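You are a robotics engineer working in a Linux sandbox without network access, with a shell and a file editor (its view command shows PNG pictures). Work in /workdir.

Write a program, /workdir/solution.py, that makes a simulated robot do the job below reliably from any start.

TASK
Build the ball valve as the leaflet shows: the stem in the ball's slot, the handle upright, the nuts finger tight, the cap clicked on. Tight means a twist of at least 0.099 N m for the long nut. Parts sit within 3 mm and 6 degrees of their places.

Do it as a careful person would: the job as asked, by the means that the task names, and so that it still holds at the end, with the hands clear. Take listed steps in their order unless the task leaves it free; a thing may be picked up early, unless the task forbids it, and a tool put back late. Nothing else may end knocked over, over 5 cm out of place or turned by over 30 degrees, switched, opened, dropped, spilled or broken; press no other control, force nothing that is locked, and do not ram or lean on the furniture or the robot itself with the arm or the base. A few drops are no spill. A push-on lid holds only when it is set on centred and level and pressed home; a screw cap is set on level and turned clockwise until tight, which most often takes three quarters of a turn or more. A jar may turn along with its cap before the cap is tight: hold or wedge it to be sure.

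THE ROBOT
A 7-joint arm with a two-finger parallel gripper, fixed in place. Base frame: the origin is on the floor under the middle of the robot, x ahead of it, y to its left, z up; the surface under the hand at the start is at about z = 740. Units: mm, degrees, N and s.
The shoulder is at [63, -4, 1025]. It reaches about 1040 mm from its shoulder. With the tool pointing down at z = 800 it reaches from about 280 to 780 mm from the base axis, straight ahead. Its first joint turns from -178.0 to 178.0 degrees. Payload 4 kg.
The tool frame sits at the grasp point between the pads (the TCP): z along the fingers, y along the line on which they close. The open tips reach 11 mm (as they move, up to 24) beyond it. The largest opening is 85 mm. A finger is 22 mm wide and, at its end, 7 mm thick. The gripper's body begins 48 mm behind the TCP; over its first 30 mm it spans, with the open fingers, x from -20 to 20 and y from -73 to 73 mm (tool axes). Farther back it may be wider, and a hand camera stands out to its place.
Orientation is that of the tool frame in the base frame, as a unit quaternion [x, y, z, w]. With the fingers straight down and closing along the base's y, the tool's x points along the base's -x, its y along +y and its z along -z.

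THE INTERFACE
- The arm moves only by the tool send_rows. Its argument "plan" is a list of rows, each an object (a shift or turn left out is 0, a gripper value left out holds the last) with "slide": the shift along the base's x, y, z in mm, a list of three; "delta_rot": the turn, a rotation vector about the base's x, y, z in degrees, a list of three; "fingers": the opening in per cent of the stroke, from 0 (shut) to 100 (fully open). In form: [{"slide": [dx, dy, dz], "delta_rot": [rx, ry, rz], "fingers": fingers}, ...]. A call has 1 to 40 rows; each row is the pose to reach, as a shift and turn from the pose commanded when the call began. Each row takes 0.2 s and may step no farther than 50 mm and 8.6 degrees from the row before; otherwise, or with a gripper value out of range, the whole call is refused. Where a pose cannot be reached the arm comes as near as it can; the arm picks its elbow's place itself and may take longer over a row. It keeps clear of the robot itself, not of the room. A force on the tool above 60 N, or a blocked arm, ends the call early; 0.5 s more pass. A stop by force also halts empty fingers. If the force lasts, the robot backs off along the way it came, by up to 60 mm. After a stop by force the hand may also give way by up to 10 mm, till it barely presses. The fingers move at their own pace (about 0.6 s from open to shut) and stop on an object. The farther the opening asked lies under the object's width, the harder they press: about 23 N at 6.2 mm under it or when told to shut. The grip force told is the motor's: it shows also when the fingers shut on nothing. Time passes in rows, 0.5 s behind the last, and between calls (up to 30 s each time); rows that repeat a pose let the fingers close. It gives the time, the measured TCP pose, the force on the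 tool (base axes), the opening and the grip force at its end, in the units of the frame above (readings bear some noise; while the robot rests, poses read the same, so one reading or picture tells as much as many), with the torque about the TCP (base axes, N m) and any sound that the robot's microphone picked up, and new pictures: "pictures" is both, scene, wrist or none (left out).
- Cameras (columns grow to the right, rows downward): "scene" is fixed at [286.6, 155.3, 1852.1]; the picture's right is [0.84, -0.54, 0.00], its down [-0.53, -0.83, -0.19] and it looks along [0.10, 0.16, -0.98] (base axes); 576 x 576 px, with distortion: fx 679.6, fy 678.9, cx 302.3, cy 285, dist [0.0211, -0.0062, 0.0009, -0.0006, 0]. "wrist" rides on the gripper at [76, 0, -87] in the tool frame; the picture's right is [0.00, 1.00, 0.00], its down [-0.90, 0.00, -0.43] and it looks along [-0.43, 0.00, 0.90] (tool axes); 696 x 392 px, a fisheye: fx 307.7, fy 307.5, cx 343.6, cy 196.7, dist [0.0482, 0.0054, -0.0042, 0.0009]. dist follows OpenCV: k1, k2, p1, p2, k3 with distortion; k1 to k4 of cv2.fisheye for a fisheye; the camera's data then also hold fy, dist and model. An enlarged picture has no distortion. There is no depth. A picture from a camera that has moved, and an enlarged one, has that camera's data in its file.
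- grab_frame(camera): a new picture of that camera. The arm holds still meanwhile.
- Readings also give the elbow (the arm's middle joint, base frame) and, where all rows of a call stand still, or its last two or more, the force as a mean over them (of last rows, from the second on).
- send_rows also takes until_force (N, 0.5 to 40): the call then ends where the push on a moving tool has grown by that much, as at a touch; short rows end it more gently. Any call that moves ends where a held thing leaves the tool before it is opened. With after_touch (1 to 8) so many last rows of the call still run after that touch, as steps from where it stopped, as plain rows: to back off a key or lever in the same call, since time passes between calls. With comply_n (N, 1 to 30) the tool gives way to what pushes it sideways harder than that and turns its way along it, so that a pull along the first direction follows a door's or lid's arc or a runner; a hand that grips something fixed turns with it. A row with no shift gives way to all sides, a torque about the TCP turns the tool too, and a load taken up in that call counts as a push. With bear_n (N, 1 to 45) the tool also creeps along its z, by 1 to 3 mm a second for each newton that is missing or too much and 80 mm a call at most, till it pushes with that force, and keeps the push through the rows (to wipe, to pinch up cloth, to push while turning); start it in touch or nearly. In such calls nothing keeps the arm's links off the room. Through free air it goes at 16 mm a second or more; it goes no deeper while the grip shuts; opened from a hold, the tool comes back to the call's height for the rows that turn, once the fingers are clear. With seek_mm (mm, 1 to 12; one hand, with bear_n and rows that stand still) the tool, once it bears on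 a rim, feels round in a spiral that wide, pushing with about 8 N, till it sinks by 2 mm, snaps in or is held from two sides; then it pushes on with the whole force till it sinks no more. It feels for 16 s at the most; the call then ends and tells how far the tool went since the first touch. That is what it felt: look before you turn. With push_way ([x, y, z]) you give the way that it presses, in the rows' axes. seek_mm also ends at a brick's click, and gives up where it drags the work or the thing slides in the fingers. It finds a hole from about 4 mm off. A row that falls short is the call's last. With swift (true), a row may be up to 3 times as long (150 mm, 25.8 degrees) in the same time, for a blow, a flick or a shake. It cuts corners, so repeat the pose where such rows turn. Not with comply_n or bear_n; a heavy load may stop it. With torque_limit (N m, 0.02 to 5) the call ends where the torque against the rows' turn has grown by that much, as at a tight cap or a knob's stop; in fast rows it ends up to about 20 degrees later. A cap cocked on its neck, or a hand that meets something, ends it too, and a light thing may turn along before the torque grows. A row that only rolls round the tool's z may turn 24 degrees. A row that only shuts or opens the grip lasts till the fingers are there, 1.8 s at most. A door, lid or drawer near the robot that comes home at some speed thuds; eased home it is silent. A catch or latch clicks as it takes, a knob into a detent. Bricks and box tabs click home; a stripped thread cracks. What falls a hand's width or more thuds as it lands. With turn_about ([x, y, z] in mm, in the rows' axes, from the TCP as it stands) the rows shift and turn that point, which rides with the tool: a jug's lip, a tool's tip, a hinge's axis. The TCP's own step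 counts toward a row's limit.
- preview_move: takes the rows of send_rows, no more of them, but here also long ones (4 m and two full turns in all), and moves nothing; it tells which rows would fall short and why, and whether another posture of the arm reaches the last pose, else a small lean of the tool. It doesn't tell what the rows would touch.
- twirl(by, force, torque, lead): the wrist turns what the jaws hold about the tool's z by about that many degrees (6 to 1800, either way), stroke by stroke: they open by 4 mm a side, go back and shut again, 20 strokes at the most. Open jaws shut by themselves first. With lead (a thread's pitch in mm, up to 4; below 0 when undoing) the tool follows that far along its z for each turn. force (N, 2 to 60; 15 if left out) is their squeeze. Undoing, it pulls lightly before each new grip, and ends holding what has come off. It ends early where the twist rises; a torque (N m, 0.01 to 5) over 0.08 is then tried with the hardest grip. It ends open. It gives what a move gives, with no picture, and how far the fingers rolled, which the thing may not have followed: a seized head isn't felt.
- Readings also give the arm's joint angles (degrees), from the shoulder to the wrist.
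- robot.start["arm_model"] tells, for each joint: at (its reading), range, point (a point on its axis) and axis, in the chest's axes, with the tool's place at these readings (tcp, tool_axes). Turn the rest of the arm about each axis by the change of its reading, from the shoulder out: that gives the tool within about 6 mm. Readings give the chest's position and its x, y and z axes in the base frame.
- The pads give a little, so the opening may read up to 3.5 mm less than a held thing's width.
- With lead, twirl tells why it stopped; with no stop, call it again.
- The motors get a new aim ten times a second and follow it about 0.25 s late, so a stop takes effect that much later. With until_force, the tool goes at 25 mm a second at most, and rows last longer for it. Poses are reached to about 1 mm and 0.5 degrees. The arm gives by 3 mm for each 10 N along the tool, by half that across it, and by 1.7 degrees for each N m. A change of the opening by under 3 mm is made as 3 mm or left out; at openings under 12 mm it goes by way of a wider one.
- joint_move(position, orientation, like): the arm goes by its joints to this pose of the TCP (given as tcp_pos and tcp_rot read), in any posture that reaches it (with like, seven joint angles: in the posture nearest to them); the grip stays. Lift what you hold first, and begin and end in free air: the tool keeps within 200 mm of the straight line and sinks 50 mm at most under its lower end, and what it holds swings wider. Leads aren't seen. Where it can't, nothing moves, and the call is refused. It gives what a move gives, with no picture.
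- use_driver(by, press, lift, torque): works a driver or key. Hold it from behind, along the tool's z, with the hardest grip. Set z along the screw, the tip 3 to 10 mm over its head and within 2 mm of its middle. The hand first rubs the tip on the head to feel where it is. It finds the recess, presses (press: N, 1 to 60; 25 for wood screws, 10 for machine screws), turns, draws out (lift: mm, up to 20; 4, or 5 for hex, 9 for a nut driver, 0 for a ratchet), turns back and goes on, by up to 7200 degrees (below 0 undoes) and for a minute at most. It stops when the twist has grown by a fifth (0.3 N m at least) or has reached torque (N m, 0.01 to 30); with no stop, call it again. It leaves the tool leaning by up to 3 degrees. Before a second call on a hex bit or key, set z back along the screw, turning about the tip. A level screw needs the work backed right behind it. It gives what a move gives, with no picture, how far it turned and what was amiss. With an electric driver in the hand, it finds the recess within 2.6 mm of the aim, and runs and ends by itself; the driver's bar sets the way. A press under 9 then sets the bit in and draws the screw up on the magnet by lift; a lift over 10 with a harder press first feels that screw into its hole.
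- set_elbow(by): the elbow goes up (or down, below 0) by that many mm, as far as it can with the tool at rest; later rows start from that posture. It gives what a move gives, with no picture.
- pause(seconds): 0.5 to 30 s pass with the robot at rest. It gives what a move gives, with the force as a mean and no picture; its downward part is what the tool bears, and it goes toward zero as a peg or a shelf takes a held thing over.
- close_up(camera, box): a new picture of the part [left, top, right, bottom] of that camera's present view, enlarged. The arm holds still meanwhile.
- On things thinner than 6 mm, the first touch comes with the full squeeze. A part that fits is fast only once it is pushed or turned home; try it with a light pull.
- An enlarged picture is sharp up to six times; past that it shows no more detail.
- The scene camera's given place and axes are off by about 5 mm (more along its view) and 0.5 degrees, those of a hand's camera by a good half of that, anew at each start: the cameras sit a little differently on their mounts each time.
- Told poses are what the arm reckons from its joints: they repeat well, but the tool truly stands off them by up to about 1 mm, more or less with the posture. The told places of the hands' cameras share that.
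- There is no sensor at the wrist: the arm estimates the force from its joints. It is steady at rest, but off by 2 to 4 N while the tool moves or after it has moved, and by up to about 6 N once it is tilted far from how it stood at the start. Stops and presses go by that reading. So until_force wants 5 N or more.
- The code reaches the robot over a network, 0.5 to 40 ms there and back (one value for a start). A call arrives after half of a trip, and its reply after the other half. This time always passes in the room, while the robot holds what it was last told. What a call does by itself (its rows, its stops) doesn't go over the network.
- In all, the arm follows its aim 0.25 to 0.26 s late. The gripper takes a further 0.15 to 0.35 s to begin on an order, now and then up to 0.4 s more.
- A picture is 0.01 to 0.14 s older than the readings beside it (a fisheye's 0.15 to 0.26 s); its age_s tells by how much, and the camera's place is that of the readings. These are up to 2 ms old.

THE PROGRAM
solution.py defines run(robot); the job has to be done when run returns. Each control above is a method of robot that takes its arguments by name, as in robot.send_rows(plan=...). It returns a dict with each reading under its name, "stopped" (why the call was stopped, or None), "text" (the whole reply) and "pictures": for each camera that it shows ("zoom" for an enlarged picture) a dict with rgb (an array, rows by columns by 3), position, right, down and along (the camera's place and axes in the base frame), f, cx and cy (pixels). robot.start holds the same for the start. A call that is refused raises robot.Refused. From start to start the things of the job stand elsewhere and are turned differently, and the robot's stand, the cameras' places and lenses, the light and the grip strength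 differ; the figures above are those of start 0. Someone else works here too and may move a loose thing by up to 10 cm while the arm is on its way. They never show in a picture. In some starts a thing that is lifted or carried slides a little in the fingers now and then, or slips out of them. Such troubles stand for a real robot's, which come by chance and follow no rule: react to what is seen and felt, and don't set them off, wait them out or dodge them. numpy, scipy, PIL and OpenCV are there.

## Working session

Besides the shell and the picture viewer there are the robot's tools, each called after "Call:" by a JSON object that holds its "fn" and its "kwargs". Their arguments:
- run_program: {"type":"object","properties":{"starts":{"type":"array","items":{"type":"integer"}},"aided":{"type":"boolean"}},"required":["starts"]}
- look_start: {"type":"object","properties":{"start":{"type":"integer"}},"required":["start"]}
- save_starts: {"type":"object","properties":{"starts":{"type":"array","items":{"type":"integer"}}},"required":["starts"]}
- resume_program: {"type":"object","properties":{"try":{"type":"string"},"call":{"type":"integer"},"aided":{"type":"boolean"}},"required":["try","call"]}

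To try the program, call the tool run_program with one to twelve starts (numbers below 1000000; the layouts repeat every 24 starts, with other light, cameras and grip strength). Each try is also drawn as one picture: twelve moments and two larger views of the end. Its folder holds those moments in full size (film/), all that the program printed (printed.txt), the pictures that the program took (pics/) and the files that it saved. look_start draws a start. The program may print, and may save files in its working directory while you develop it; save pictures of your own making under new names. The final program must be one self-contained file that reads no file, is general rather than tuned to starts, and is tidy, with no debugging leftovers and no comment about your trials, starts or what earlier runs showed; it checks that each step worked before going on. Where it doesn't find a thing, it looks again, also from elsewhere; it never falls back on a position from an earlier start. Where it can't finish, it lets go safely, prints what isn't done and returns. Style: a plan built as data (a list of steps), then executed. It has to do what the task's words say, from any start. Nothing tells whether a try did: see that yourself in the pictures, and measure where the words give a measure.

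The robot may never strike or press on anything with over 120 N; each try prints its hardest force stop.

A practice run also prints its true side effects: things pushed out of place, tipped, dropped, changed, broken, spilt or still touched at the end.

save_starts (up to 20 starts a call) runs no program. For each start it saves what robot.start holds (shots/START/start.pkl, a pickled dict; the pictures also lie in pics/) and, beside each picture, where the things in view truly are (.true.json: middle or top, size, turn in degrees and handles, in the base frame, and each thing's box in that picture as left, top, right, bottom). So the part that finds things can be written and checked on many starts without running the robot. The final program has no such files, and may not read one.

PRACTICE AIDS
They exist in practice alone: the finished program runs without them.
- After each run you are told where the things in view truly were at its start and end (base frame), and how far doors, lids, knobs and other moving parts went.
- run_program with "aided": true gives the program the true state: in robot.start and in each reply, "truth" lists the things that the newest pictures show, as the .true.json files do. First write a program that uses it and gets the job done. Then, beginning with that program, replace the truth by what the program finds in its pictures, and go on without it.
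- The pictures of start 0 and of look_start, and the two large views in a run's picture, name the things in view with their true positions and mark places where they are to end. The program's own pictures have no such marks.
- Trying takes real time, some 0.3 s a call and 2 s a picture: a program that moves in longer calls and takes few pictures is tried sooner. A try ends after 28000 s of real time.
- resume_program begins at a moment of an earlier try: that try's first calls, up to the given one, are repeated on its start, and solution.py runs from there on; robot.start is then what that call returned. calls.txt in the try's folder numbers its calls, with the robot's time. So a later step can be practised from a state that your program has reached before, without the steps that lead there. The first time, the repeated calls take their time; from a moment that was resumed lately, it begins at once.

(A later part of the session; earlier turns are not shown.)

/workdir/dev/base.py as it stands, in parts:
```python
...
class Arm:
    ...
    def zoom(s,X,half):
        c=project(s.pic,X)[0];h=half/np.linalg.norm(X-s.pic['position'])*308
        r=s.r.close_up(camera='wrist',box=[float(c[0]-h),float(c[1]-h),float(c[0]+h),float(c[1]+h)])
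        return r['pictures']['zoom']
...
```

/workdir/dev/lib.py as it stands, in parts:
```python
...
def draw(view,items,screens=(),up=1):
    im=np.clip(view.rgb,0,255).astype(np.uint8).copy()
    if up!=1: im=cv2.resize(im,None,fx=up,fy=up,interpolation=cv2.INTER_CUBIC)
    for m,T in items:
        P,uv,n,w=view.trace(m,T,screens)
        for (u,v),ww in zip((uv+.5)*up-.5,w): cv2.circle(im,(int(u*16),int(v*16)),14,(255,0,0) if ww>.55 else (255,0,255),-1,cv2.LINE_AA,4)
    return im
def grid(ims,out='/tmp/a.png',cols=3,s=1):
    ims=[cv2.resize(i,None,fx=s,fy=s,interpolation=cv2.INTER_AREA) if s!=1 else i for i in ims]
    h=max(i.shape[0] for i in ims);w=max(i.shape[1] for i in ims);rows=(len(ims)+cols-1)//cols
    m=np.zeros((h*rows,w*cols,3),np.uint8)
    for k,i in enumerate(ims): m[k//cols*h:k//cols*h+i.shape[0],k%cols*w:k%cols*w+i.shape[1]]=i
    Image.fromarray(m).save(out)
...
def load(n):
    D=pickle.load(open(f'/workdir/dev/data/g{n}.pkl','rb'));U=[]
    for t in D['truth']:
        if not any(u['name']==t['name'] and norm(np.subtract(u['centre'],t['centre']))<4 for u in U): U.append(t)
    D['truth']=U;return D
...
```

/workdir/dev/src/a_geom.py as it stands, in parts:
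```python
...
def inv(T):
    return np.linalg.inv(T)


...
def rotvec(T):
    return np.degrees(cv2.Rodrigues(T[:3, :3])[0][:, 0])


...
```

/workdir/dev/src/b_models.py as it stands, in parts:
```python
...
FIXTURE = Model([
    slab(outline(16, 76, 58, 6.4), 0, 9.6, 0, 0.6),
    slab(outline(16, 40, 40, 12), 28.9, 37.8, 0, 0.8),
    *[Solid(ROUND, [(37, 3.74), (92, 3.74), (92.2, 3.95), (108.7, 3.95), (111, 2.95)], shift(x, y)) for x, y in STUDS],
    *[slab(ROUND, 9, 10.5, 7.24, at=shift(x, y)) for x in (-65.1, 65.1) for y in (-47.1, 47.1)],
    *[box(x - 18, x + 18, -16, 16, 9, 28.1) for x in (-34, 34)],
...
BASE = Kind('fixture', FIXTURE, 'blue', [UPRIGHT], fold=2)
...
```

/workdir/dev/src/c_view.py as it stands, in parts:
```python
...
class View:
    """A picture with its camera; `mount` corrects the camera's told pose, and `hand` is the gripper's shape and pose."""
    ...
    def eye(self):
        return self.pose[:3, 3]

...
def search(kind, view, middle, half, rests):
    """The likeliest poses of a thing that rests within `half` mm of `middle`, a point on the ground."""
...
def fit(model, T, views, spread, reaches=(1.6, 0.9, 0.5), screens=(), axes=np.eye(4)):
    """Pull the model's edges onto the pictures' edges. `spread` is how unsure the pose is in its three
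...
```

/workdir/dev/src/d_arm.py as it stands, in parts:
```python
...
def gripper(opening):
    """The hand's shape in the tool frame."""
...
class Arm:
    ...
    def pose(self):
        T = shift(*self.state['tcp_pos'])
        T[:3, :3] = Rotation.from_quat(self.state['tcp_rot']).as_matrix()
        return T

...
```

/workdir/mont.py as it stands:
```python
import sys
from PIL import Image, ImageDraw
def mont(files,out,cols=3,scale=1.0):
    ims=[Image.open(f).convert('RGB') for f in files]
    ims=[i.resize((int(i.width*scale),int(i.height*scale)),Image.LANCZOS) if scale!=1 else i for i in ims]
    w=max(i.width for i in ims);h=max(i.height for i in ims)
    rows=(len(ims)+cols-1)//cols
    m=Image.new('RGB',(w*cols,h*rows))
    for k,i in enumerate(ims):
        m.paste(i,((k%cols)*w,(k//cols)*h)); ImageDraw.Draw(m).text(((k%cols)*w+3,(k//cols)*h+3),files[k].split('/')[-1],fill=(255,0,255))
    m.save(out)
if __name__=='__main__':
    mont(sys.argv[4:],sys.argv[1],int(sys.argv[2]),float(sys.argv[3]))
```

Call:
{"fn": "run_program", "kwargs": {"starts": [108,109,110,111,112,113,114,115,116,117,118,119], "aided": false}}

```text
start 108: the program ran to its end; ended at 2587 s after 1073 calls; force stops 0; side effects: none; picture: runs/050_start108/film.png
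truly, at the start (base frame, mm): body seal middle [575.0, 276.0, 755.0], turned -90.0 degrees; body seal middle [575.0, 357.0, 755.0], turned -98.0 degrees; ball seat middle [641.0, 137.0, 746.0], turned 100.0 degrees; ball seat middle [498.0, 372.0, 745.0], turned -69.0 degrees; slotted ball middle [769.0, 315.0, 756.0], turned 8.0 degrees; centre body middle [421.0, 199.0, 763.0], turned -15.0 degrees; upper valve end middle [308.0, 43.0, 755.0], turned 62.0 degrees; stud washer middle [566.0, -58.0, 755.0], turned -100.0 degrees; stud washer middle [582.0, -124.0, 747.0], turned -89.0 degrees; stud washer middle [530.0, -115.0, 747.0], turned -91.0 degrees; stud washer middle [547.0, -175.0, 747.0], turned -83.0 degrees; valve stem middle [410.0, -57.0, 752.0], turned -90.0 degrees; gland ring middle [415.0, -109.0, 757.0], turned -90.0 degrees; wing handle middle [415.0, -161.0, 781.0], turned -90.0 degrees; long nut middle [522.0, 223.0, 746.0], turned 144.0 degrees; long nut middle [342.0, -46.0, 746.0], turned 122.0 degrees
truly, at the end (base frame, mm): body seal middle [515.0, 100.0, 779.0], turned -122.0 degrees; centre body middle [510.0, 100.0, 804.0], turned -89.0 degrees; upper valve end middle [515.0, 100.0, 836.0], turned 90.0 degrees; stud washer middle [545.0, 71.0, 838.0], turned 140.0 degrees; stud washer middle [487.0, 129.0, 838.0], turned 144.0 degrees; stud washer middle [543.0, 129.0, 838.0], turned -29.0 degrees; stud washer middle [486.0, 70.0, 838.0], turned 20.0 degrees; valve stem middle [470.0, 99.0, 802.0], turned -89.0 degrees; gland ring middle [463.0, 99.0, 802.0], turned 91.0 degrees; wing handle middle [454.0, 99.0, 801.0], turned -89.0 degrees; long nut middle [544.0, 71.0, 851.0], turned 74.0 degrees; long nut middle [544.0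, 129.0, 851.0], turned 134.0 degrees; long nut middle [486.0, 129.0, 851.0], turned 76.0 degrees; long nut middle [486.0, 71.0, 851.0], turned 78.0 degrees; stem cap middle [443.0, 99.0, 801.0], turned -89.0 degrees
stem: the fingers did not get hold of the stem
stem: the fingers did not get hold of the stem
stem: the fingers did not get hold of the stem
stem: the fingers did not get hold of the stem
washer 3: the fingers did not get hold of the washer
washer 4: the fingers did not get hold of the washer
The valve is built.

start 109: the program ran to its end; ended at 658 s after 364 calls; force stops 0; side effects: none; picture: runs/050_start109/film.png
truly, at the start (base frame, mm): body seal middle [580.0, 223.0, 755.0], turned -94.0 degrees; body seal middle [575.0, 304.0, 755.0], turned -90.0 degrees; ball seat middle [350.0, -65.0, 746.0], turned -109.0 degrees; ball seat middle [443.0, 278.0, 745.0], turned -85.0 degrees; slotted ball middle [390.0, 83.0, 756.0], turned 170.0 degrees; centre body middle [351.0, 210.0, 763.0], turned 152.0 degrees; upper valve end middle [490.0, 374.0, 755.0], turned -1.0 degrees; stud washer middle [560.0, -124.0, 747.0], turned -96.0 degrees; stud washer middle [580.0, -160.0, 755.0], turned -90.0 degrees; stud washer middle [540.0, -179.0, 747.0], turned -81.0 degrees; stud washer middle [553.0, -243.0, 747.0], turned -107.0 degrees; valve stem middle [400.0, -122.0, 752.0], turned -93.0 degrees; gland ring middle [415.0, -159.0, 757.0], turned -90.0 degrees; wing handle middle [415.0, -211.0, 781.0], turned -90.0 degrees; long nut middle [484.0, 207.0, 746.0], turned -58.0 degrees; long nut middle [419.0, -393.0, 746.0], turned -30.0 degrees
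truly, at the end (base frame, mm): body seal middle [580.0, 223.0, 755.0], turned -94.0 degrees; body seal middle [575.0, 304.0, 755.0], turned -90.0 degrees; ball seat middle [350.0, -65.0, 746.0], turned -109.0 degrees; ball seat middle [443.0, 278.0, 745.0], turned -85.0 degrees; slotted ball middle [390.0, 83.0, 756.0], turned 170.0 degrees; centre body middle [351.0, 210.0, 763.0], turned 152.0 degrees; upper valve end middle [490.0, 374.0, 755.0], turned -1.0 degrees; stud washer middle [560.0, -124.0, 747.0], turned -96.0 degrees; stud washer middle [580.0, -160.0, 755.0], turned -90.0 degrees; stud washer middle [540.0, -179.0, 747.0], turned -81.0 degrees; stud washer middle [553.0, -243.0, 747.0], turned -107.0 degrees; valve stem middle [400.0, -122.0, 752.0], turned -93.0 degrees; gland ring middle [415.0, -159.0, 757.0], turned -90.0 degrees; wing handle middle [415.0, -211.0, 781.0], turned -90.0 degrees; long nut middle [484.0, 207.0, 746.0], turned -58.0 degrees; long nut middle [419.0, -393.0, 746.0], turned -30.0 degrees
find the fixture and the parts: the pictures of the fixture do not agree
find the fixture and the parts: the pictures of the fixture do not agree
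find the fixture and the parts: the pictures of the fixture do not agree
find the fixture and the parts: the pictures of the fixture do not agree
find the fixture and the parts: the pictures of the fixture do not agree
find the fixture and the parts: the pictures of the fixture do not agree
find the fixture and the parts: the pictures of the fixture do not agree
find the fixture and the parts: the pictures of the fixture do not agree
find the fixture and the parts: the pictures of the fixture do not agree
find the fixture and the parts: the pictures of the fixture do not agree
find the fixture and the parts: the pictures of the fixture do not agree
find the fixture and the parts: the pictures of the fixture do not agree
find the fixture and the parts: the pictures of the fixture do not agree
find the fixture and the parts: the pictures of the fixture do not agree
find the fixture and the parts: the pictures of the fixture do not agree
find the fixture and the parts: the pictures of the fixture do not agree
find the fixture and the parts: the pictures of the fixture do not agree
find the fixture and the parts: the pictures of the fixture do not agree
find the fixture and the parts: the pictures of the fixture do not agree
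find the fixture and the parts: the pictures of the fixture do not agree
Not done: find the fixture and the parts; lower seal; lower seat, cup up; ball, slot to the front; centre body; stem; upper seat, cup down; upper seal; upper end; washer 1; washer 2; washer 3; washer 4; nut 1; nut 2; nut 3; nut 4; nut 1 to 0.12 N m; nut 2 to 0.12 N m; nut 3 to 0.12 N m; nut 4 to 0.12 N m; nut 1 to 0.16 N m; nut 2 to 0.16 N m; nut 3 to 0.16 N m; nut 4 to 0.16 N m; gland ring; handle; cap, clicked on; handle upright; take the hand away

start 110: the program ran to its end; ended at 2469 s after 1019 calls; force stops 0; side effects: none; picture: runs/050_start110/film.png
truly, at the start (base frame, mm): body seal middle [353.0, 673.0, 755.0], turned -45.0 degrees; body seal middle [298.0, 728.0, 755.0], turned -45.0 degrees; ball seat middle [355.0, 409.0, 746.0], turned -126.0 degrees; ball seat middle [255.0, 617.0, 745.0], turned -78.0 degrees; slotted ball middle [108.0, 694.0, 756.0], turned 144.0 degrees; centre body middle [250.0, 452.0, 763.0], turned 20.0 degrees; upper valve end middle [159.0, 574.0, 755.0], turned 63.0 degrees; stud washer middle [594.0, 386.0, 747.0], turned -45.0 degrees; stud washer middle [616.0, 348.0, 747.0], turned -30.0 degrees; stud washer middle [675.0, 328.0, 747.0], turned -35.0 degrees; valve stem middle [474.0, 321.0, 752.0], turned -45.0 degrees; gland ring middle [512.0, 287.0, 757.0], turned -45.0 degrees; wing handle middle [549.0, 250.0, 781.0], turned -45.0 degrees; long nut middle [613.0, 152.0, 746.0], turned -48.0 degrees; long nut middle [327.0, 312.0, 746.0], turned 145.0 degrees; long nut middle [714.0, 221.0, 746.0], turned -141.0 degrees
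truly, at the end (base frame, mm): body seal middle [435.0, 506.0, 779.0], turned -90.0 degrees; slotted ball middle [436.0, 507.0, 803.0], turned -45.0 degrees; centre body middle [432.0, 503.0, 804.0], turned -45.0 degrees; upper valve end middle [435.0, 506.0, 836.0], turned 45.0 degrees; stud washer middle [394.0, 505.0, 838.0], turned -113.0 degrees; stud washer middle [435.0, 464.0, 838.0], turned 74.0 degrees; valve stem middle [404.0, 474.0, 802.0], turned -44.0 degrees; gland ring middle [399.0, 470.0, 802.0], turned 135.0 degrees; wing handle middle [393.0, 463.0, 801.0], turned 136.0 degrees; long nut middle [435.0, 465.0, 851.0], turned -174.0 degrees; long nut middle [435.0, 547.0, 851.0], turned -56.0 degrees; long nut middle [476.0, 506.0, 851.0], turned 62.0 degrees; long nut middle [394.0, 506.0, 851.0], turned 126.0 degrees; stem cap middle [385.0, 455.0, 801.0], turned -44.0 degrees; ball valve leaflet middle [662.0, 568.0, 873.0], turned -47.0 degrees
washer 1: the fingers did not get hold of the washer
washer 2: the fingers did not get hold of the washer
washer 2: the fingers did not get hold of the washer
washer 4: the washer slipped out of the fingers
washer 4: the washer slipped out of the fingers
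The valve is built.

start 111: the program ran to its end; ended at 2572 s after 1108 calls; force stops 0; side effects: none; picture: runs/050_start111/film.png
truly, at the start (base frame, mm): body seal middle [353.0, 602.0, 755.0], turned -45.0 degrees; body seal middle [292.0, 655.0, 755.0], turned -44.0 degrees; ball seat middle [316.0, 307.0, 746.0], turned -119.0 degrees; ball seat middle [210.0, 562.0, 745.0], turned -70.0 degrees; slotted ball middle [364.0, 796.0, 756.0], turned -170.0 degrees; centre body middle [305.0, 450.0, 763.0], turned 169.0 degrees; upper valve end middle [124.0, 505.0, 755.0], turned -130.0 degrees; stud washer middle [591.0, 366.0, 755.0], turned -41.0 degrees; stud washer middle [633.0, 258.0, 747.0], turned -41.0 degrees; stud washer middle [608.0, 311.0, 747.0], turned -47.0 degrees; stud washer middle [665.0, 274.0, 747.0], turned -50.0 degrees; valve stem middle [472.0, 250.0, 752.0], turned -45.0 degrees; gland ring middle [512.0, 216.0, 757.0], turned -45.0 degrees; wing handle middle [549.0, 180.0, 781.0], turned -45.0 degrees; long nut middle [488.0, 534.0, 746.0], turned -54.0 degrees; long nut middle [642.0, 147.0, 746.0], turned -56.0 degrees
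truly, at the end (base frame, mm): body seal middle [435.0, 435.0, 779.0], turned -80.0 degrees; centre body middle [432.0, 432.0, 804.0], turned -44.0 degrees; upper valve end middle [435.0, 435.0, 836.0], turned -135.0 degrees; stud washer middle [435.0, 393.0, 838.0], turned -28.0 degrees; stud washer middle [394.0, 434.0, 838.0], turned -114.0 degrees; valve stem middle [404.0, 403.0, 802.0], turned -44.0 degrees; gland ring middle [399.0, 399.0, 802.0], turned 136.0 degrees; wing handle middle [393.0, 392.0, 801.0], turned -44.0 degrees; long nut middle [476.0, 435.0, 851.0], turned -179.0 degrees; long nut middle [435.0, 394.0, 851.0], turned -177.0 degrees; long nut middle [394.0, 435.0, 851.0], turned 123.0 degrees; long nut middle [435.0, 476.0, 851.0], turned -58.0 degrees; stem cap middle [385.0, 384.0, 801.0], turned -44.0 degrees; ball valve leaflet middle [628.0, 617.0, 873.0], turned -44.0 degrees
washer 2: the fingers did not get hold of the washer
washer 4: the fingers did not get hold of the washer
washer 4: the fingers did not get hold of the washer
The valve is built.

start 112: the program ran to its end; ended at 2817 s after 1210 calls; force stops 0; side effects: none; picture: runs/050_start112/film.png
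truly, at the start (base frame, mm): body seal middle [278.0, 599.0, 755.0], turned -42.0 degrees; body seal middle [220.0, 658.0, 755.0], turned -47.0 degrees; ball seat middle [512.0, 458.0, 746.0], turned 119.0 degrees; ball seat middle [148.0, 531.0, 745.0], turned -34.0 degrees; slotted ball middle [165.0, 353.0, 756.0], turned 61.0 degrees; centre body middle [267.0, 282.0, 763.0], turned -70.0 degrees; upper valve end middle [79.0, 597.0, 755.0], turned 142.0 degrees; stud washer middle [523.0, 368.0, 755.0], turned -45.0 degrees; stud washer middle [565.0, 261.0, 747.0], turned -33.0 degrees; stud washer middle [589.0, 235.0, 747.0], turned -47.0 degrees; stud washer middle [629.0, 262.0, 755.0], turned -45.0 degrees; valve stem middle [401.0, 250.0, 752.0], turned -45.0 degrees; gland ring middle [441.0, 216.0, 757.0], turned -45.0 degrees; wing handle middle [478.0, 180.0, 781.0], turned -45.0 degrees; long nut middle [533.0, 300.0, 752.0], turned 134.0 degrees; long nut middle [398.0, 297.0, 750.0], turned 143.0 degrees
truly, at the end (base frame, mm): body seal middle [364.0, 435.0, 779.0], turned -19.0 degrees; ball seat middle [364.0, 435.0, 820.0], turned -39.0 degrees; centre body middle [361.0, 431.0, 804.0], turned -45.0 degrees; upper valve end middle [364.0, 435.0, 836.0], turned 135.0 degrees; stud washer middle [405.0, 435.0, 838.0], turned -71.0 degrees; stud washer middle [364.0, 476.0, 838.0], turned -35.0 degrees; stud washer middle [364.0, 394.0, 838.0], turned 156.0 degrees; stud washer middle [323.0, 435.0, 838.0], turned -56.0 degrees; valve stem middle [333.0, 403.0, 802.0], turned -45.0 degrees; gland ring middle [328.0, 398.0, 802.0], turned -45.0 degrees; wing handle middle [322.0, 392.0, 801.0], turned 135.0 degrees; long nut middle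 [405.0, 435.0, 851.0], turned 176.0 degrees; long nut middle [364.0, 476.0, 851.0], turned 113.0 degrees; long nut middle [323.0, 435.0, 851.0], turned 176.0 degrees; long nut middle [364.0, 394.0, 851.0], turned -178.0 degrees; stem cap middle [314.0, 383.0, 801.0], turned -45.0 degrees
washer 2: the fingers did not get hold of the washer
washer 4: the fingers did not get hold of the washer
washer 4: the fingers did not get hold of the washer
washer 4: the fingers did not get hold of the washer
washer 4: the washer slipped out of the fingers
washer 4: the fingers did not get hold of the washer
washer 4: the fingers did not get hold of the washer
washer 4: the fingers did not get hold of the washer
washer 4: the fingers did not get hold of the washer
washer 4: the fingers did not get hold of the washer
washer 4: the fingers did not get hold of the washer
washer 4: the fingers did not get hold of the washer
washer 4: the fingers did not get hold of the washer
The valve is built.

start 113: the program ran to its end; ended at 2755 s after 1189 calls; force stops 0; side effects: none; picture: runs/050_start113/film.png
truly, at the start (base frame, mm): body seal middle [721.0, 270.0, 755.0], turned -95.0 degrees; body seal middle [718.0, 355.0, 755.0], turned -83.0 degrees; ball seat middle [769.0, 501.0, 746.0], turned -148.0 degrees; ball seat middle [625.0, 327.0, 745.0], turned -95.0 degrees; slotted ball middle [559.0, 480.0, 756.0], turned -90.0 degrees; centre body middle [525.0, 276.0, 763.0], turned 105.0 degrees; upper valve end middle [534.0, 385.0, 755.0], turned -90.0 degrees; stud washer middle [696.0, -60.0, 747.0], turned -94.0 degrees; stud washer middle [731.0, -111.0, 755.0], turned -90.0 degrees; stud washer middle [730.0, -160.0, 755.0], turned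 -90.0 degrees; stud washer middle [732.0, -196.0, 747.0], turned -84.0 degrees; valve stem middle [550.0, -76.0, 752.0], turned -89.0 degrees; gland ring middle [565.0, -109.0, 757.0], turned -90.0 degrees; wing handle middle [565.0, -161.0, 781.0], turned -90.0 degrees; long nut middle [789.0, -4.0, 746.0], turned 60.0 degrees; long nut middle [515.0, 34.0, 746.0], turned -166.0 degrees
truly, at the end (base frame, mm): body seal middle [666.0, 100.0, 779.0], turned -137.0 degrees; centre body middle [661.0, 100.0, 804.0], turned -89.0 degrees; upper valve end middle [666.0, 100.0, 836.0], turned -90.0 degrees; stud washer middle [694.0, 71.0, 838.0], turned -170.0 degrees; stud washer middle [636.0, 129.0, 838.0], turned -169.0 degrees; stud washer middle [636.0, 70.0, 838.0], turned 121.0 degrees; valve stem middle [620.0, 99.0, 802.0], turned -90.0 degrees; gland ring middle [614.0, 99.0, 802.0], turned 90.0 degrees; wing handle middle [605.0, 99.0, 801.0], turned -89.0 degrees; long nut middle [636.0, 129.0, 851.0], turned 137.0 degrees; long nut middle [694.0, 129.0, 851.0], turned 128.0 degrees; long nut middle [636.0, 71.0, 851.0], turned 137.0 degrees; long nut middle [694.0, 71.0, 851.0], turned 134.0 degrees; stem cap middle [593.0, 99.0, 801.0], turned -90.0 degrees
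lower seal: the seal slipped out of the fingers
lower seal: the seal slipped out of the fingers
ball, slot to the front: the ball slipped out of the fingers
washer 1: the washer slipped out of the fingers
nut 1: the nut slipped out of the fingers
handle: the handle slipped out of the fingers
The valve is built.

start 114: the program ran to its end; ended at 2464 s after 990 calls; force stops 0; side effects: none; picture: runs/050_start114/film.png
truly, at the start (base frame, mm): body seal middle [708.0, -317.0, 755.0], turned -135.0 degrees; body seal middle [762.0, -254.0, 755.0], turned -136.0 degrees; ball seat middle [649.0, -362.0, 746.0], turned -67.0 degrees; ball seat middle [681.0, -208.0, 745.0], turned -117.0 degrees; slotted ball middle [582.0, -232.0, 756.0], turned 33.0 degrees; centre body middle [428.0, -313.0, 763.0], turned -121.0 degrees; upper valve end middle [803.0, -95.0, 755.0], turned -173.0 degrees; stud washer middle [400.0, -565.0, 747.0], turned -124.0 degrees; stud washer middle [438.0, -594.0, 755.0], turned -135.0 degrees; stud washer middle [350.0, -625.0, 747.0], turned -139.0 degrees; stud washer middle [410.0, -610.0, 747.0], turned -124.0 degrees; valve stem middle [357.0, -439.0, 752.0], turned -135.0 degrees; gland ring middle [322.0, -477.0, 757.0], turned -135.0 degrees; wing handle middle [286.0, -513.0, 781.0], turned -135.0 degrees; long nut middle [300.0, -710.0, 746.0], turned 116.0 degrees; long nut middle [147.0, -590.0, 746.0], turned -49.0 degrees
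truly, at the end (base frame, mm): body seal middle [541.0, -400.0, 779.0], turned -135.0 degrees; centre body middle [538.0, -397.0, 804.0], turned -135.0 degrees; upper valve end middle [541.0, -400.0, 836.0], turned 45.0 degrees; stud washer middle [541.0, -359.0, 838.0], turned 144.0 degrees; stud washer middle [500.0, -399.0, 838.0], turned 95.0 degrees; valve stem middle [509.0, -369.0, 802.0], turned -135.0 degrees; gland ring middle [504.0, -364.0, 802.0], turned 44.0 degrees; wing handle middle [498.0, -357.0, 801.0], turned 45.0 degrees; long nut middle [541.0, -441.0, 851.0], turned 80.0 degrees; long nut middle [582.0, -400.0, 851.0], turned 19.0 degrees; long nut middle [541.0, -359.0, 851.0], turned 83.0 degrees; long nut middle [500.0, -400.0, 851.0], turned -91.0 degrees; stem cap middle [490.0, -349.0, 801.0], turned -135.0 degrees
lower seat, cup up: the fingers did not get hold of the seat
nut 3: the nut cannot be gripped where it lies
The valve is built.

start 115: the program ran to its end; ended at 2364 s after 993 calls; force stops 0; side effects: none; picture: runs/050_start115/film.png
truly, at the start (base frame, mm): body seal middle [247.0, 708.0, 755.0], turned -45.0 degrees; body seal middle [194.0, 764.0, 755.0], turned -43.0 degrees; ball seat middle [321.0, 730.0, 746.0], turned 95.0 degrees; ball seat middle [76.0, 629.0, 745.0], turned -53.0 degrees; slotted ball middle [140.0, 537.0, 756.0], turned 55.0 degrees; centre body middle [-14.0, 672.0, 763.0], turned -160.0 degrees; upper valve end middle [212.0, 463.0, 755.0], turned 119.0 degrees; stud washer middle [459.0, 429.0, 747.0], turned -46.0 degrees; stud washer middle [516.0, 393.0, 747.0], turned -23.0 degrees; stud washer middle [563.0, 353.0, 747.0], turned -45.0 degrees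; stud washer middle [594.0, 368.0, 755.0], turned -45.0 degrees; valve stem middle [366.0, 356.0, 752.0], turned -45.0 degrees; gland ring middle [406.0, 323.0, 757.0], turned -45.0 degrees; wing handle middle [443.0, 286.0, 781.0], turned -45.0 degrees; long nut middle [671.0, 324.0, 746.0], turned -125.0 degrees; long nut middle [199.0, 615.0, 746.0], turned -88.0 degrees
truly, at the end (base frame, mm): body seal middle [329.0, 541.0, 779.0], turned -49.0 degrees; ball seat middle [329.0, 541.0, 820.0], turned -57.0 degrees; slotted ball middle [329.0, 541.0, 803.0], turned -44.0 degrees; centre body middle [326.0, 538.0, 804.0], turned -45.0 degrees; upper valve end middle [329.0, 541.0, 836.0], turned 45.0 degrees; stud washer middle [328.0, 582.0, 838.0], turned 26.0 degrees; stud washer middle [370.0, 541.0, 838.0], turned -75.0 degrees; stud washer middle [329.0, 500.0, 838.0], turned -80.0 degrees; stud washer middle [288.0, 540.0, 838.0], turned -104.0 degrees; valve stem middle [298.0, 509.0, 802.0], turned -45.0 degrees; gland ring middle [293.0, 504.0, 802.0], turned 134.0 degrees; wing handle middle [287.0, 498.0, 801.0], turned 135.0 degrees; long nut middle [288.0, 541.0, 851.0], turned 61.0 degrees; long nut middle [370.0, 541.0, 851.0], turned -1.0 degrees; long nut middle [329.0, 500.0, 851.0], turned -174.0 degrees; long nut middle [329.0, 582.0, 851.0], turned 117.0 degrees
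washer 3: the fingers did not get hold of the washer
The valve is built.

start 116: the program ran to its end; ended at 2564 s after 1053 calls; force stops 0; side effects: none; picture: runs/050_start116/film.png
truly, at the start (base frame, mm): body seal middle [317.0, 566.0, 755.0], turned -45.0 degrees; body seal middle [261.0, 632.0, 755.0], turned -43.0 degrees; ball seat middle [185.0, 395.0, 746.0], turned -73.0 degrees; ball seat middle [229.0, 485.0, 745.0], turned -33.0 degrees; slotted ball middle [260.0, 746.0, 756.0], turned -148.0 degrees; centre body middle [67.0, 515.0, 763.0], turned 136.0 degrees; upper valve end middle [282.0, 317.0, 755.0], turned 104.0 degrees; stud washer middle [554.0, 289.0, 747.0], turned -54.0 degrees; stud washer middle [584.0, 311.0, 747.0], turned -46.0 degrees; stud washer middle [570.0, 253.0, 747.0], turned -48.0 degrees; stud washer middle [643.0, 220.0, 751.0], turned -42.0 degrees; valve stem middle [436.0, 214.0, 752.0], turned -45.0 degrees; gland ring middle [477.0, 181.0, 757.0], turned -45.0 degrees; wing handle middle [513.0, 144.0, 781.0], turned -45.0 degrees; long nut middle [350.0, 267.0, 746.0], turned 108.0 degrees; long nut middle [771.0, 221.0, 746.0], turned -8.0 degrees
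truly, at the end (base frame, mm): body seal middle [400.0, 400.0, 779.0], turned -41.0 degrees; centre body middle [396.0, 397.0, 804.0], turned -44.0 degrees; upper valve end middle [400.0, 400.0, 836.0], turned 45.0 degrees; stud washer middle [358.0, 400.0, 838.0], turned -152.0 degrees; stud washer middle [399.0, 440.0, 838.0], turned -34.0 degrees; stud washer middle [400.0, 358.0, 838.0], turned -107.0 degrees; valve stem middle [368.0, 368.0, 802.0], turned -44.0 degrees; gland ring middle [363.0, 363.0, 802.0], turned 136.0 degrees; wing handle middle [357.0, 357.0, 801.0], turned 136.0 degrees; long nut middle [400.0, 441.0, 851.0], turned 172.0 degrees; long nut middle [359.0, 400.0, 851.0], turned 176.0 degrees; long nut middle [441.0, 400.0, 851.0], turned 109.0 degrees; long nut middle [400.0, 359.0, 851.0], turned 176.0 degrees; stem cap middle [349.0, 348.0, 801.0], turned -43.0 degrees; ball valve leaflet middle [574.0, 558.0, 873.0], turned -54.0 degrees
find the fixture and the parts: the pictures of the fixture do not agree
washer 3: the washer slipped out of the fingers
washer 4: the fingers did not get hold of the washer
The valve is built.

start 117: the program ran to its end; ended at 2274 s after 897 calls; force stops 0; side effects: none; picture: runs/050_start117/film.png
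truly, at the start (base frame, mm): body seal middle [247.0, 642.0, 755.0], turned -45.0 degrees; body seal middle [191.0, 692.0, 755.0], turned -45.0 degrees; ball seat middle [52.0, 782.0, 746.0], turned 29.0 degrees; ball seat middle [160.0, 622.0, 745.0], turned -36.0 degrees; slotted ball middle [253.0, 331.0, 756.0], turned 140.0 degrees; centre body middle [94.0, 491.0, 763.0], turned 96.0 degrees; upper valve end middle [-8.0, 663.0, 755.0], turned -99.0 degrees; stud washer middle [488.0, 403.0, 755.0], turned -45.0 degrees; stud washer middle [523.0, 368.0, 755.0], turned -45.0 degrees; stud washer middle [553.0, 305.0, 747.0], turned -41.0 degrees; stud washer middle [583.0, 287.0, 755.0], turned -49.0 degrees; valve stem middle [366.0, 285.0, 752.0], turned -45.0 degrees; gland ring middle [406.0, 252.0, 757.0], turned -45.0 degrees; wing handle middle [443.0, 215.0, 781.0], turned -45.0 degrees; long nut middle [304.0, 275.0, 746.0], turned 59.0 degrees; long nut middle [215.0, 423.0, 746.0], turned 69.0 degrees
truly, at the end (base frame, mm): body seal middle [329.0, 470.0, 779.0], turned -45.0 degrees; slotted ball middle [329.0, 471.0, 803.0], turned -45.0 degrees; centre body middle [326.0, 467.0, 804.0], turned -45.0 degrees; upper valve end middle [329.0, 470.0, 836.0], turned -44.0 degrees; stud washer middle [288.0, 470.0, 838.0], turned -74.0 degrees; stud washer middle [328.0, 512.0, 838.0], turned 70.0 degrees; stud washer middle [328.0, 429.0, 838.0], turned -35.0 degrees; valve stem middle [298.0, 438.0, 802.0], turned -45.0 degrees; gland ring middle [293.0, 434.0, 802.0], turned 134.0 degrees; wing handle middle [286.0, 428.0, 801.0], turned 135.0 degrees; long nut middle [329.0, 511.0, 851.0], turned 180.0 degrees; long nut middle [329.0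, 429.0, 851.0], turned -174.0 degrees; long nut middle [370.0, 470.0, 851.0], turned -180.0 degrees; long nut middle [288.0, 470.0, 851.0], turned -177.0 degrees; stem cap middle [278.0, 419.0, 801.0], turned -45.0 degrees
lower seat, cup up: it found no way there; nothing moved
The valve is built.

start 118: the program ran to its end; ended at 3807 s after 1585 calls; force stops 0; side effects: none; picture: runs/050_start118/film.png
truly, at the start (base frame, mm): body seal middle [434.0, 606.0, 755.0], turned -45.0 degrees; body seal middle [364.0, 660.0, 755.0], turned -49.0 degrees; ball seat middle [613.0, 481.0, 746.0], turned 20.0 degrees; ball seat middle [318.0, 518.0, 745.0], turned -60.0 degrees; slotted ball middle [378.0, 475.0, 756.0], turned 115.0 degrees; centre body middle [276.0, 734.0, 763.0], turned -116.0 degrees; upper valve end middle [176.0, 558.0, 755.0], turned -50.0 degrees; stud washer middle [660.0, 350.0, 752.0], turned -49.0 degrees; stud washer middle [692.0, 293.0, 747.0], turned -32.0 degrees; stud washer middle [726.0, 246.0, 747.0], turned -45.0 degrees; stud washer middle [770.0, 262.0, 755.0], turned -54.0 degrees; valve stem middle [542.0, 250.0, 752.0], turned -45.0 degrees; gland ring middle [583.0, 216.0, 757.0], turned -45.0 degrees; wing handle middle [619.0, 180.0, 781.0], turned -45.0 degrees; long nut middle [467.0, 535.0, 746.0], turned 32.0 degrees; long nut middle [485.0, 288.0, 746.0], turned -175.0 degrees
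truly, at the end (base frame, mm): slotted ball middle [506.0, 436.0, 803.0], turned -45.0 degrees; centre body middle [503.0, 432.0, 804.0], turned -45.0 degrees; upper valve end middle [506.0, 435.0, 836.0], turned -45.0 degrees; stud washer middle [506.0, 476.0, 838.0], turned 59.0 degrees; stud washer middle [505.0, 394.0, 838.0], turned 40.0 degrees; stud washer middle [547.0, 435.0, 838.0], turned 51.0 degrees; valve stem middle [475.0, 404.0, 802.0], turned -45.0 degrees; gland ring middle [470.0, 399.0, 802.0], turned 135.0 degrees; wing handle middle [463.0, 392.0, 801.0], turned 135.0 degrees; long nut middle [464.0, 435.0, 851.0], turned 178.0 degrees; long nut middle [505.0, 476.0, 851.0], turned 113.0 degrees; long nut middle [506.0, 394.0, 851.0], turned 177.0 degrees; long nut middle [547.0, 435.0, 851.0], turned 171.0 degrees; stem cap middle [716.0, 167.0, 747.0], turned 45.0 degrees
upper seat, cup down: the seat slipped out of the fingers
washer 1: the fingers did not get hold of the washer
washer 1: the fingers did not get hold of the washer
washer 2: the fingers did not get hold of the washer
washer 3: the fingers did not get hold of the washer
washer 3: the washer cannot be gripped where it lies
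washer 4: the washer cannot be gripped where it lies
washer 4: the washer cannot be gripped where it lies
handle: the handle slipped out of the fingers
cap, clicked on: the cap slipped out of the fingers
cap, clicked on: the cap cannot be gripped where it lies
cap, clicked on: the cap cannot be gripped where it lies
cap, clicked on: the cap cannot be gripped where it lies
cap, clicked on: the cap cannot be gripped where it lies
cap, clicked on: the cap cannot be gripped where it lies
cap, clicked on: the cap cannot be gripped where it lies
cap, clicked on: the cap cannot be gripped where it lies
cap, clicked on: the cap cannot be gripped where it lies
cap, clicked on: the cap cannot be gripped where it lies
cap, clicked on: the cap cannot be gripped where it lies
cap, clicked on: the cap cannot be gripped where it lies
cap, clicked on: the cap cannot be gripped where it lies
cap, clicked on: the cap cannot be gripped where it lies
cap, clicked on: the cap cannot be gripped where it lies
cap, clicked on: the cap cannot be gripped where it lies
cap, clicked on: the cap cannot be gripped where it lies
cap, clicked on: the cap cannot be gripped where it lies
cap, clicked on: the cap cannot be gripped where it lies
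cap, clicked on: the cap cannot be gripped where it lies
Not done: cap, clicked on; handle upright; take the hand away

start 119: the program ran to its end; ended at 2426 s after 976 calls; force stops 0; side effects: none; picture: runs/050_start119/film.png
truly, at the start (base frame, mm): body seal middle [282.0, 602.0, 755.0], turned -45.0 degrees; body seal middle [227.0, 657.0, 755.0], turned -45.0 degrees; ball seat middle [433.0, 317.0, 746.0], turned 43.0 degrees; ball seat middle [195.0, 528.0, 745.0], turned -21.0 degrees; slotted ball middle [298.0, 746.0, 756.0], turned 108.0 degrees; centre body middle [332.0, 272.0, 763.0], turned -49.0 degrees; upper valve end middle [79.0, 663.0, 755.0], turned 166.0 degrees; stud washer middle [523.0, 368.0, 755.0], turned -45.0 degrees; stud washer middle [544.0, 301.0, 747.0], turned -46.0 degrees; stud washer middle [572.0, 268.0, 747.0], turned -37.0 degrees; stud washer middle [629.0, 262.0, 755.0], turned -45.0 degrees; valve stem middle [401.0, 250.0, 752.0], turned -45.0 degrees; gland ring middle [441.0, 216.0, 757.0], turned -45.0 degrees; wing handle middle [478.0, 180.0, 781.0], turned -45.0 degrees; long nut middle [605.0, 180.0, 750.0], turned -63.0 degrees; long nut middle [610.0, 128.0, 746.0], turned -152.0 degrees
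truly, at the end (base frame, mm): body seal middle [365.0, 436.0, 779.0], turned -22.0 degrees; ball seat middle [364.0, 435.0, 820.0], turned -22.0 degrees; centre body middle [361.0, 432.0, 804.0], turned -44.0 degrees; upper valve end middle [364.0, 435.0, 836.0], turned -135.0 degrees; stud washer middle [323.0, 435.0, 838.0], turned -75.0 degrees; stud washer middle [364.0, 476.0, 838.0], turned 16.0 degrees; stud washer middle [405.0, 435.0, 838.0], turned -78.0 degrees; stud washer middle [364.0, 394.0, 838.0], turned -35.0 degrees; valve stem middle [333.0, 403.0, 802.0], turned -44.0 degrees; gland ring middle [328.0, 398.0, 802.0], turned 136.0 degrees; wing handle middle [322.0, 392.0, 801.0], turned 136.0 degrees; long nut middle [323.0, 435.0, 851.0], turned -57.0 degrees; long nut middle [405.0, 435.0, 851.0], turned 119.0 degrees; long nut middle [364.0, 476.0, 851.0], turned 179.0 degrees; long nut middle [364.0, 394.0, 851.0], turned -175.0 degrees; stem cap middle [314.0, 384.0, 801.0], turned -44.0 degrees
The valve is built.
```

```bash
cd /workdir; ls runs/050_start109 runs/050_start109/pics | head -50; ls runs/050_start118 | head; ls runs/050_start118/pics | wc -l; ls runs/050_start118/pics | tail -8
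```

```text
runs/050_start109:
calls.txt
film
film.png
pics
printed.txt
solution.py

runs/050_start109/pics:
000_scene.json
000_scene.png
000_wrist.json
000_wrist.png
005_zoom.json
005_zoom.png
010_zoom.json
010_zoom.png
015_zoom.json
015_zoom.png
022_zoom.json
022_zoom.png
026_zoom.json
026_zoom.png
030_zoom.json
030_zoom.png
035_zoom.json
035_zoom.png
042_zoom.json
042_zoom.png
045_zoom.json
045_zoom.png
049_zoom.json
049_zoom.png
053_zoom.json
053_zoom.png
058_zoom.json
058_zoom.png
065_zoom.json
065_zoom.png
068_zoom.json
068_zoom.png
072_zoom.json
072_zoom.png
076_zoom.json
076_zoom.png
081_zoom.json
081_zoom.png
087_zoom.json
087_zoom.png
091_zoom.json
calls.txt
film
film.png
pics
printed.txt
solution.py
574
980_zoom.json
980_zoom.png
991_zoom.json
991_zoom.png
994_zoom.json
994_zoom.png
998_zoom.json
998_zoom.png
```

View /workdir/runs/050_start118/film.png

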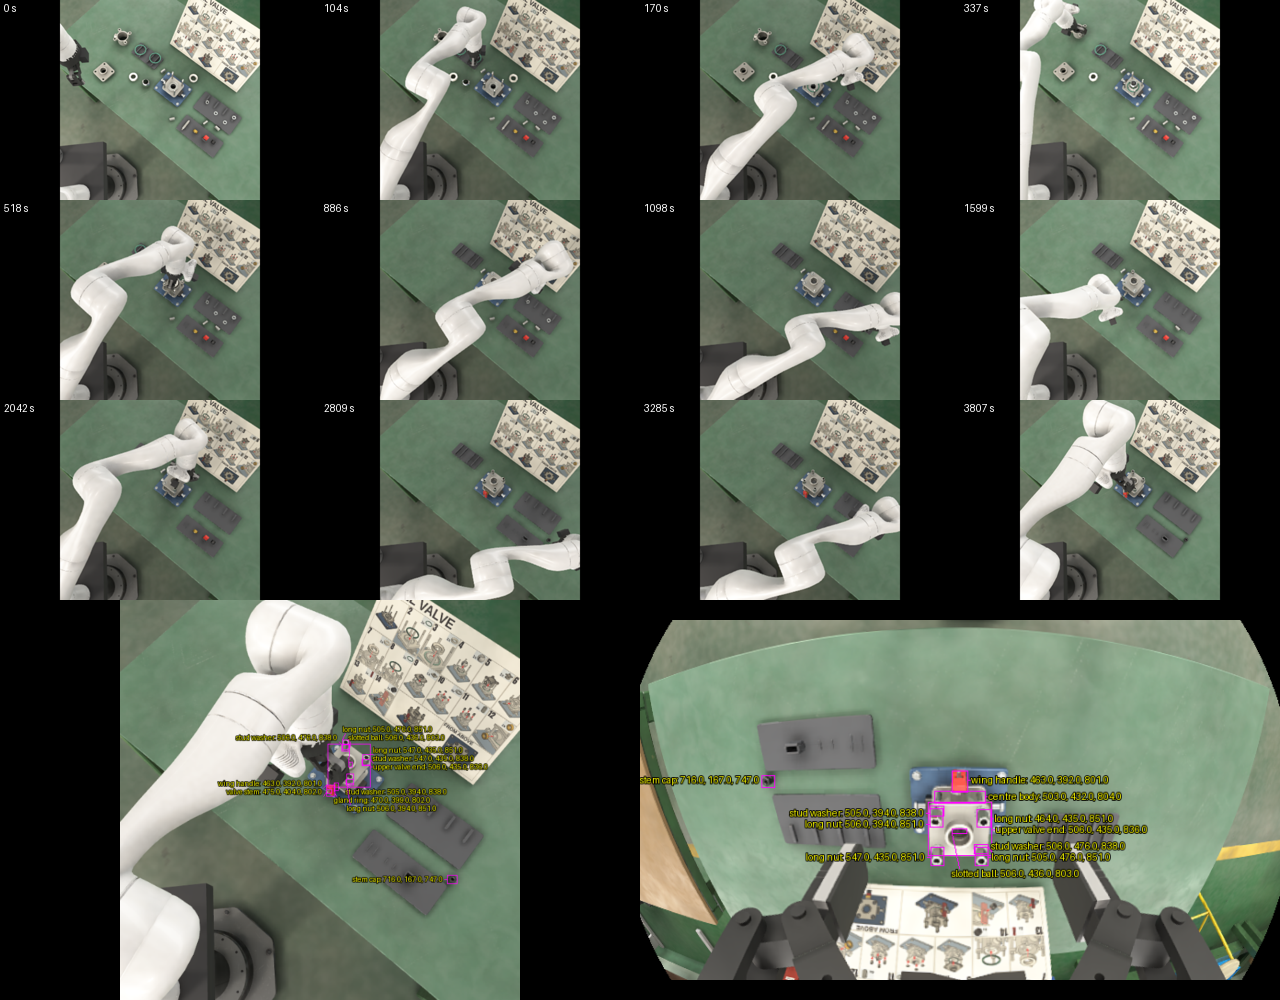

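Call:
{"fn": "save_starts", "kwargs": {"starts": [109,118]}}

```text
shots/109: start.pkl, pics/000_scene.true.json, pics/000_wrist.true.json
shots/118: start.pkl, pics/000_scene.true.json, pics/000_wrist.true.json
```

```bash
cd /workdir; cat runs/050_start109/pics/010_zoom.json; echo; python3 mont.py /tmp/a.png 3 0.6 runs/050_start109/pics/{005,010,015,022,026,030}_zoom.png; ls runs/050_start118/pics/*png | sed 's/.*\///' | sort -n | tail -12 | tr '\n' ' '; sed -n 1,30p runs/050_start109/calls.txt | cut -c1-150
```

```text
{"position": [412.2, 44.2, 1008.2], "right": [0.0031, 1.0, -0.0028], "down": [0.9045, -0.0016, 0.4265], "along": [0.4264, -0.0038, -0.9045], "f": 911.5, "cx": 346.3, "cy": 346.4, "age_s": 0.179}
1611_zoom.png 1614_zoom.png 1625_zoom.png 1628_zoom.png 1631_zoom.png 1634_zoom.png 1637_zoom.png 1640_zoom.png 1643_zoom.png 1646_zoom.png 1650_zoom.png 1653_zoom.png 1 7.3 s send_rows
2 8.2 s send_rows
3 9.3 s pause
4 9.3 s close_up
5 15.5 s send_rows
6 16.4 s send_rows
7 17.5 s pause
8 17.5 s close_up
9 22.3 s send_rows
10 25.6 s send_rows
11 26.7 s pause
12 26.7 s close_up
13 28.1 s send_rows
14 35.4 s joint_move
15 37.3 s send_rows
16 38.4 s pause
17 38.4 s close_up
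18 40.0 s send_rows
19 41.1 s pause
20 41.1 s close_up
21 46.3 s send_rows
22 47.4 s pause
23 47.4 s close_up
24 53.6 s send_rows
25 54.5 s send_rows
26 55.6 s pause
27 55.6 s close_up
28 60.4 s send_rows
29 63.7 s send_rows
30 65.3 s set_elbow
```

View /tmp/a.png

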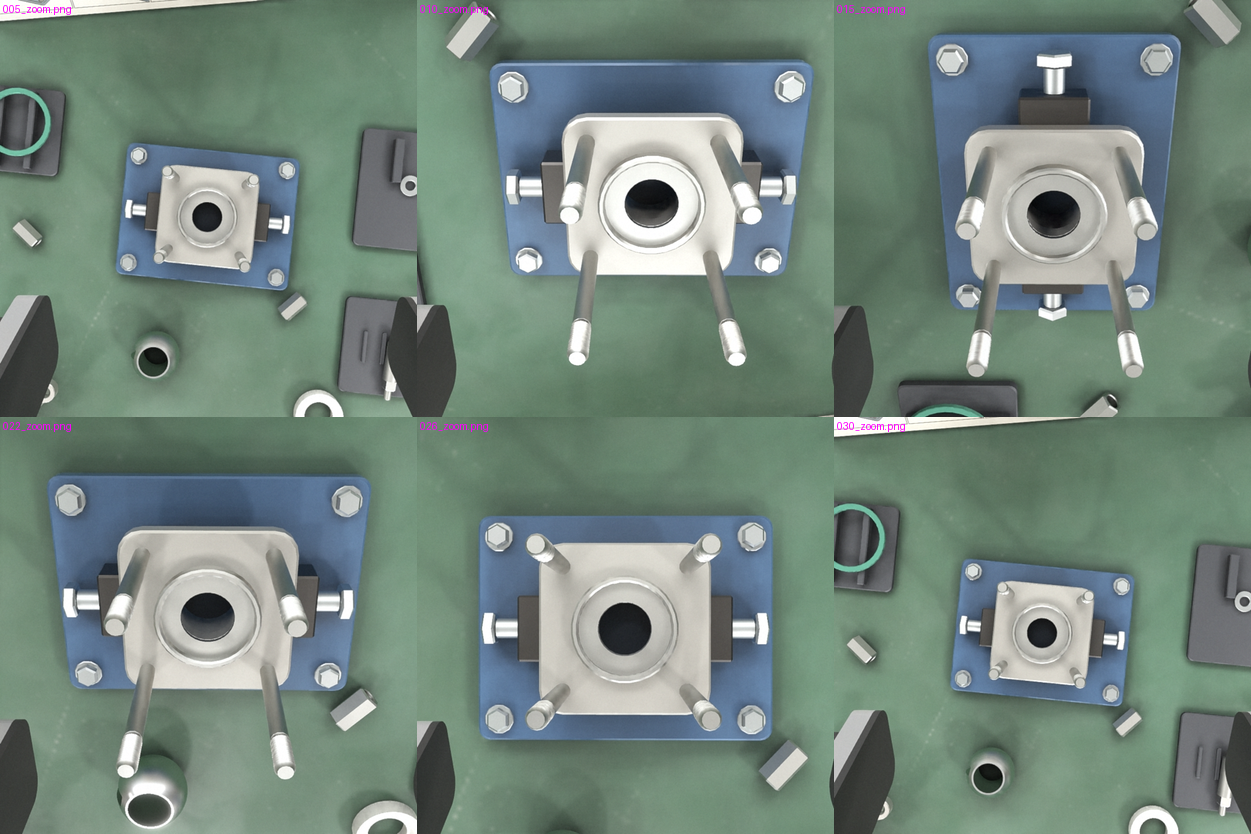

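```bash
cd /workdir/dev; cat >> lib.py <<'E'
import json
def pic(f,mount=np.eye(4),hand=True):
    """a run's picture as a View (with the open gripper)"""
    d=json.load(open(f[:-4]+'.json'));d['rgb']=np.array(Image.open(f).convert('RGB'))
    v=View(d,mount)
    if hand: v.hand=[(gripper(85),v.told@inv(CAM))]
    return v
CAM=np.eye(4);CAM[:3]=np.array([[0,1,0],[-0.9026,0,-0.4305],[-0.4305,0,0.9026],[76,0,-87]]).T
def pics(run):
    return sorted(glob.glob(f'/workdir/runs/{run}/pics/*zoom.png'),key=lambda f:int(os.path.basename(f).split('_')[0]))
E
cat > t34.py <<'E'
from lib import *
import sys
run=sys.argv[1];P=pics(run)
for k in (0,5):
    v=pic(P[k]);p=v.eye+v.pose[:3,2]*430
    fits=[fit(FIXTURE,T,[v],(8,8,1,.1,.1,5),(8,5,3,1.5,.9)) for _,T in search(BASE,v,np.r_[p[:2],740],110,BASE.rests)[:3]]
    T,a=max(fits,key=lambda f:f[1]);print('rough',T[:3,3],rotvec(T),a)
    ims=[]
    for f in P[k+1:k+5]:
        v=pic(f);U,a=fit(FIXTURE,T,[v],(8,8,6,.5,.5,3),(9,6,3.5,2,1,.5));U2,a2=fit(FIXTURE,U,[v],(8,8,6,.5,.5,3),(9,6,3.5,2,1,.5))
        print(U[:3,3],rotvec(U),round(a,2),'|',U2[:3,3],round(a2,2));ims.append(draw(v,[(FIXTURE,U)]))
grid(ims,cols=2,s=.9)
E
python3 t34.py 050_start116; python3 t34.py 050_start109
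```

```text
rough [393.17 398.26 745.45] [  0.08  -0.02 134.83] 0.576962692813658
[403.92 396.89 747.47] [ -0.18  -0.05 134.7 ] 0.7 | [403.93 396.89 747.48] 0.7
[395.89 397.4  747.14] [  0.52  -0.14 134.59] 0.19 | [402.28 402.83 748.4 ] 0.68
[396.47 400.97 748.01] [  0.31   0.18 134.7 ] 0.65 | [396.46 400.97 748.02] 0.66
[394.28 398.58 747.35] [  0.43   0.1  134.77] 0.7 | [394.27 398.58 747.35] 0.7
rough [393.14 398.43 745.16] [  0.09  -0.03 134.81] 0.5722635408183374
[403.98 397.28 747.72] [ -0.2   -0.05 134.74] 0.71 | [404.   397.28 747.73] 0.71
[402.24 402.71 748.3 ] [  0.2   -0.19 134.69] 0.68 | [402.25 402.71 748.32] 0.68
[396.46 400.95 748.21] [  0.33   0.2  134.7 ] 0.66 | [396.46 400.95 748.23] 0.66
[394.23 398.46 747.  ] [  0.42   0.15 134.79] 0.71 | [394.22 398.46 747.01] 0.71
rough [514.48  43.58 740.96] [-0.14  0.07 89.84] 0.6559613514623549
[519.6   47.54 737.26] [-0.2  -0.18 89.95] 0.18 | [517.55  55.78 740.94] 0.72
[509.99  51.82 741.37] [ 0.32  0.39 90.06] 0.7 | [509.97  51.83 741.37] 0.7
[514.11  44.48 741.16] [-0.34  0.37 90.1 ] 0.7 | [514.11  44.47 741.16] 0.7
[513.81  44.51 740.36] [-0.37  0.34 89.87] 0.71 | [513.81  44.49 740.36] 0.71
rough [514.46  43.53 740.7 ] [-0.13  0.06 89.83] 0.6542861398705296
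[519.59  46.83 737.41] [-0.23  0.   89.88] 0.18 | [517.56  55.88 740.87] 0.72
[510.09  51.34 741.23] [ 0.3   0.42 90.06] 0.69 | [510.07  51.35 741.23] 0.69
[514.13  44.34 740.82] [-0.37  0.37 90.07] 0.71 | [514.12  44.33 740.82] 0.71
[514.    44.44 740.34] [-0.36  0.33 89.86] 0.72 | [514.    44.43 740.34] 0.72
```

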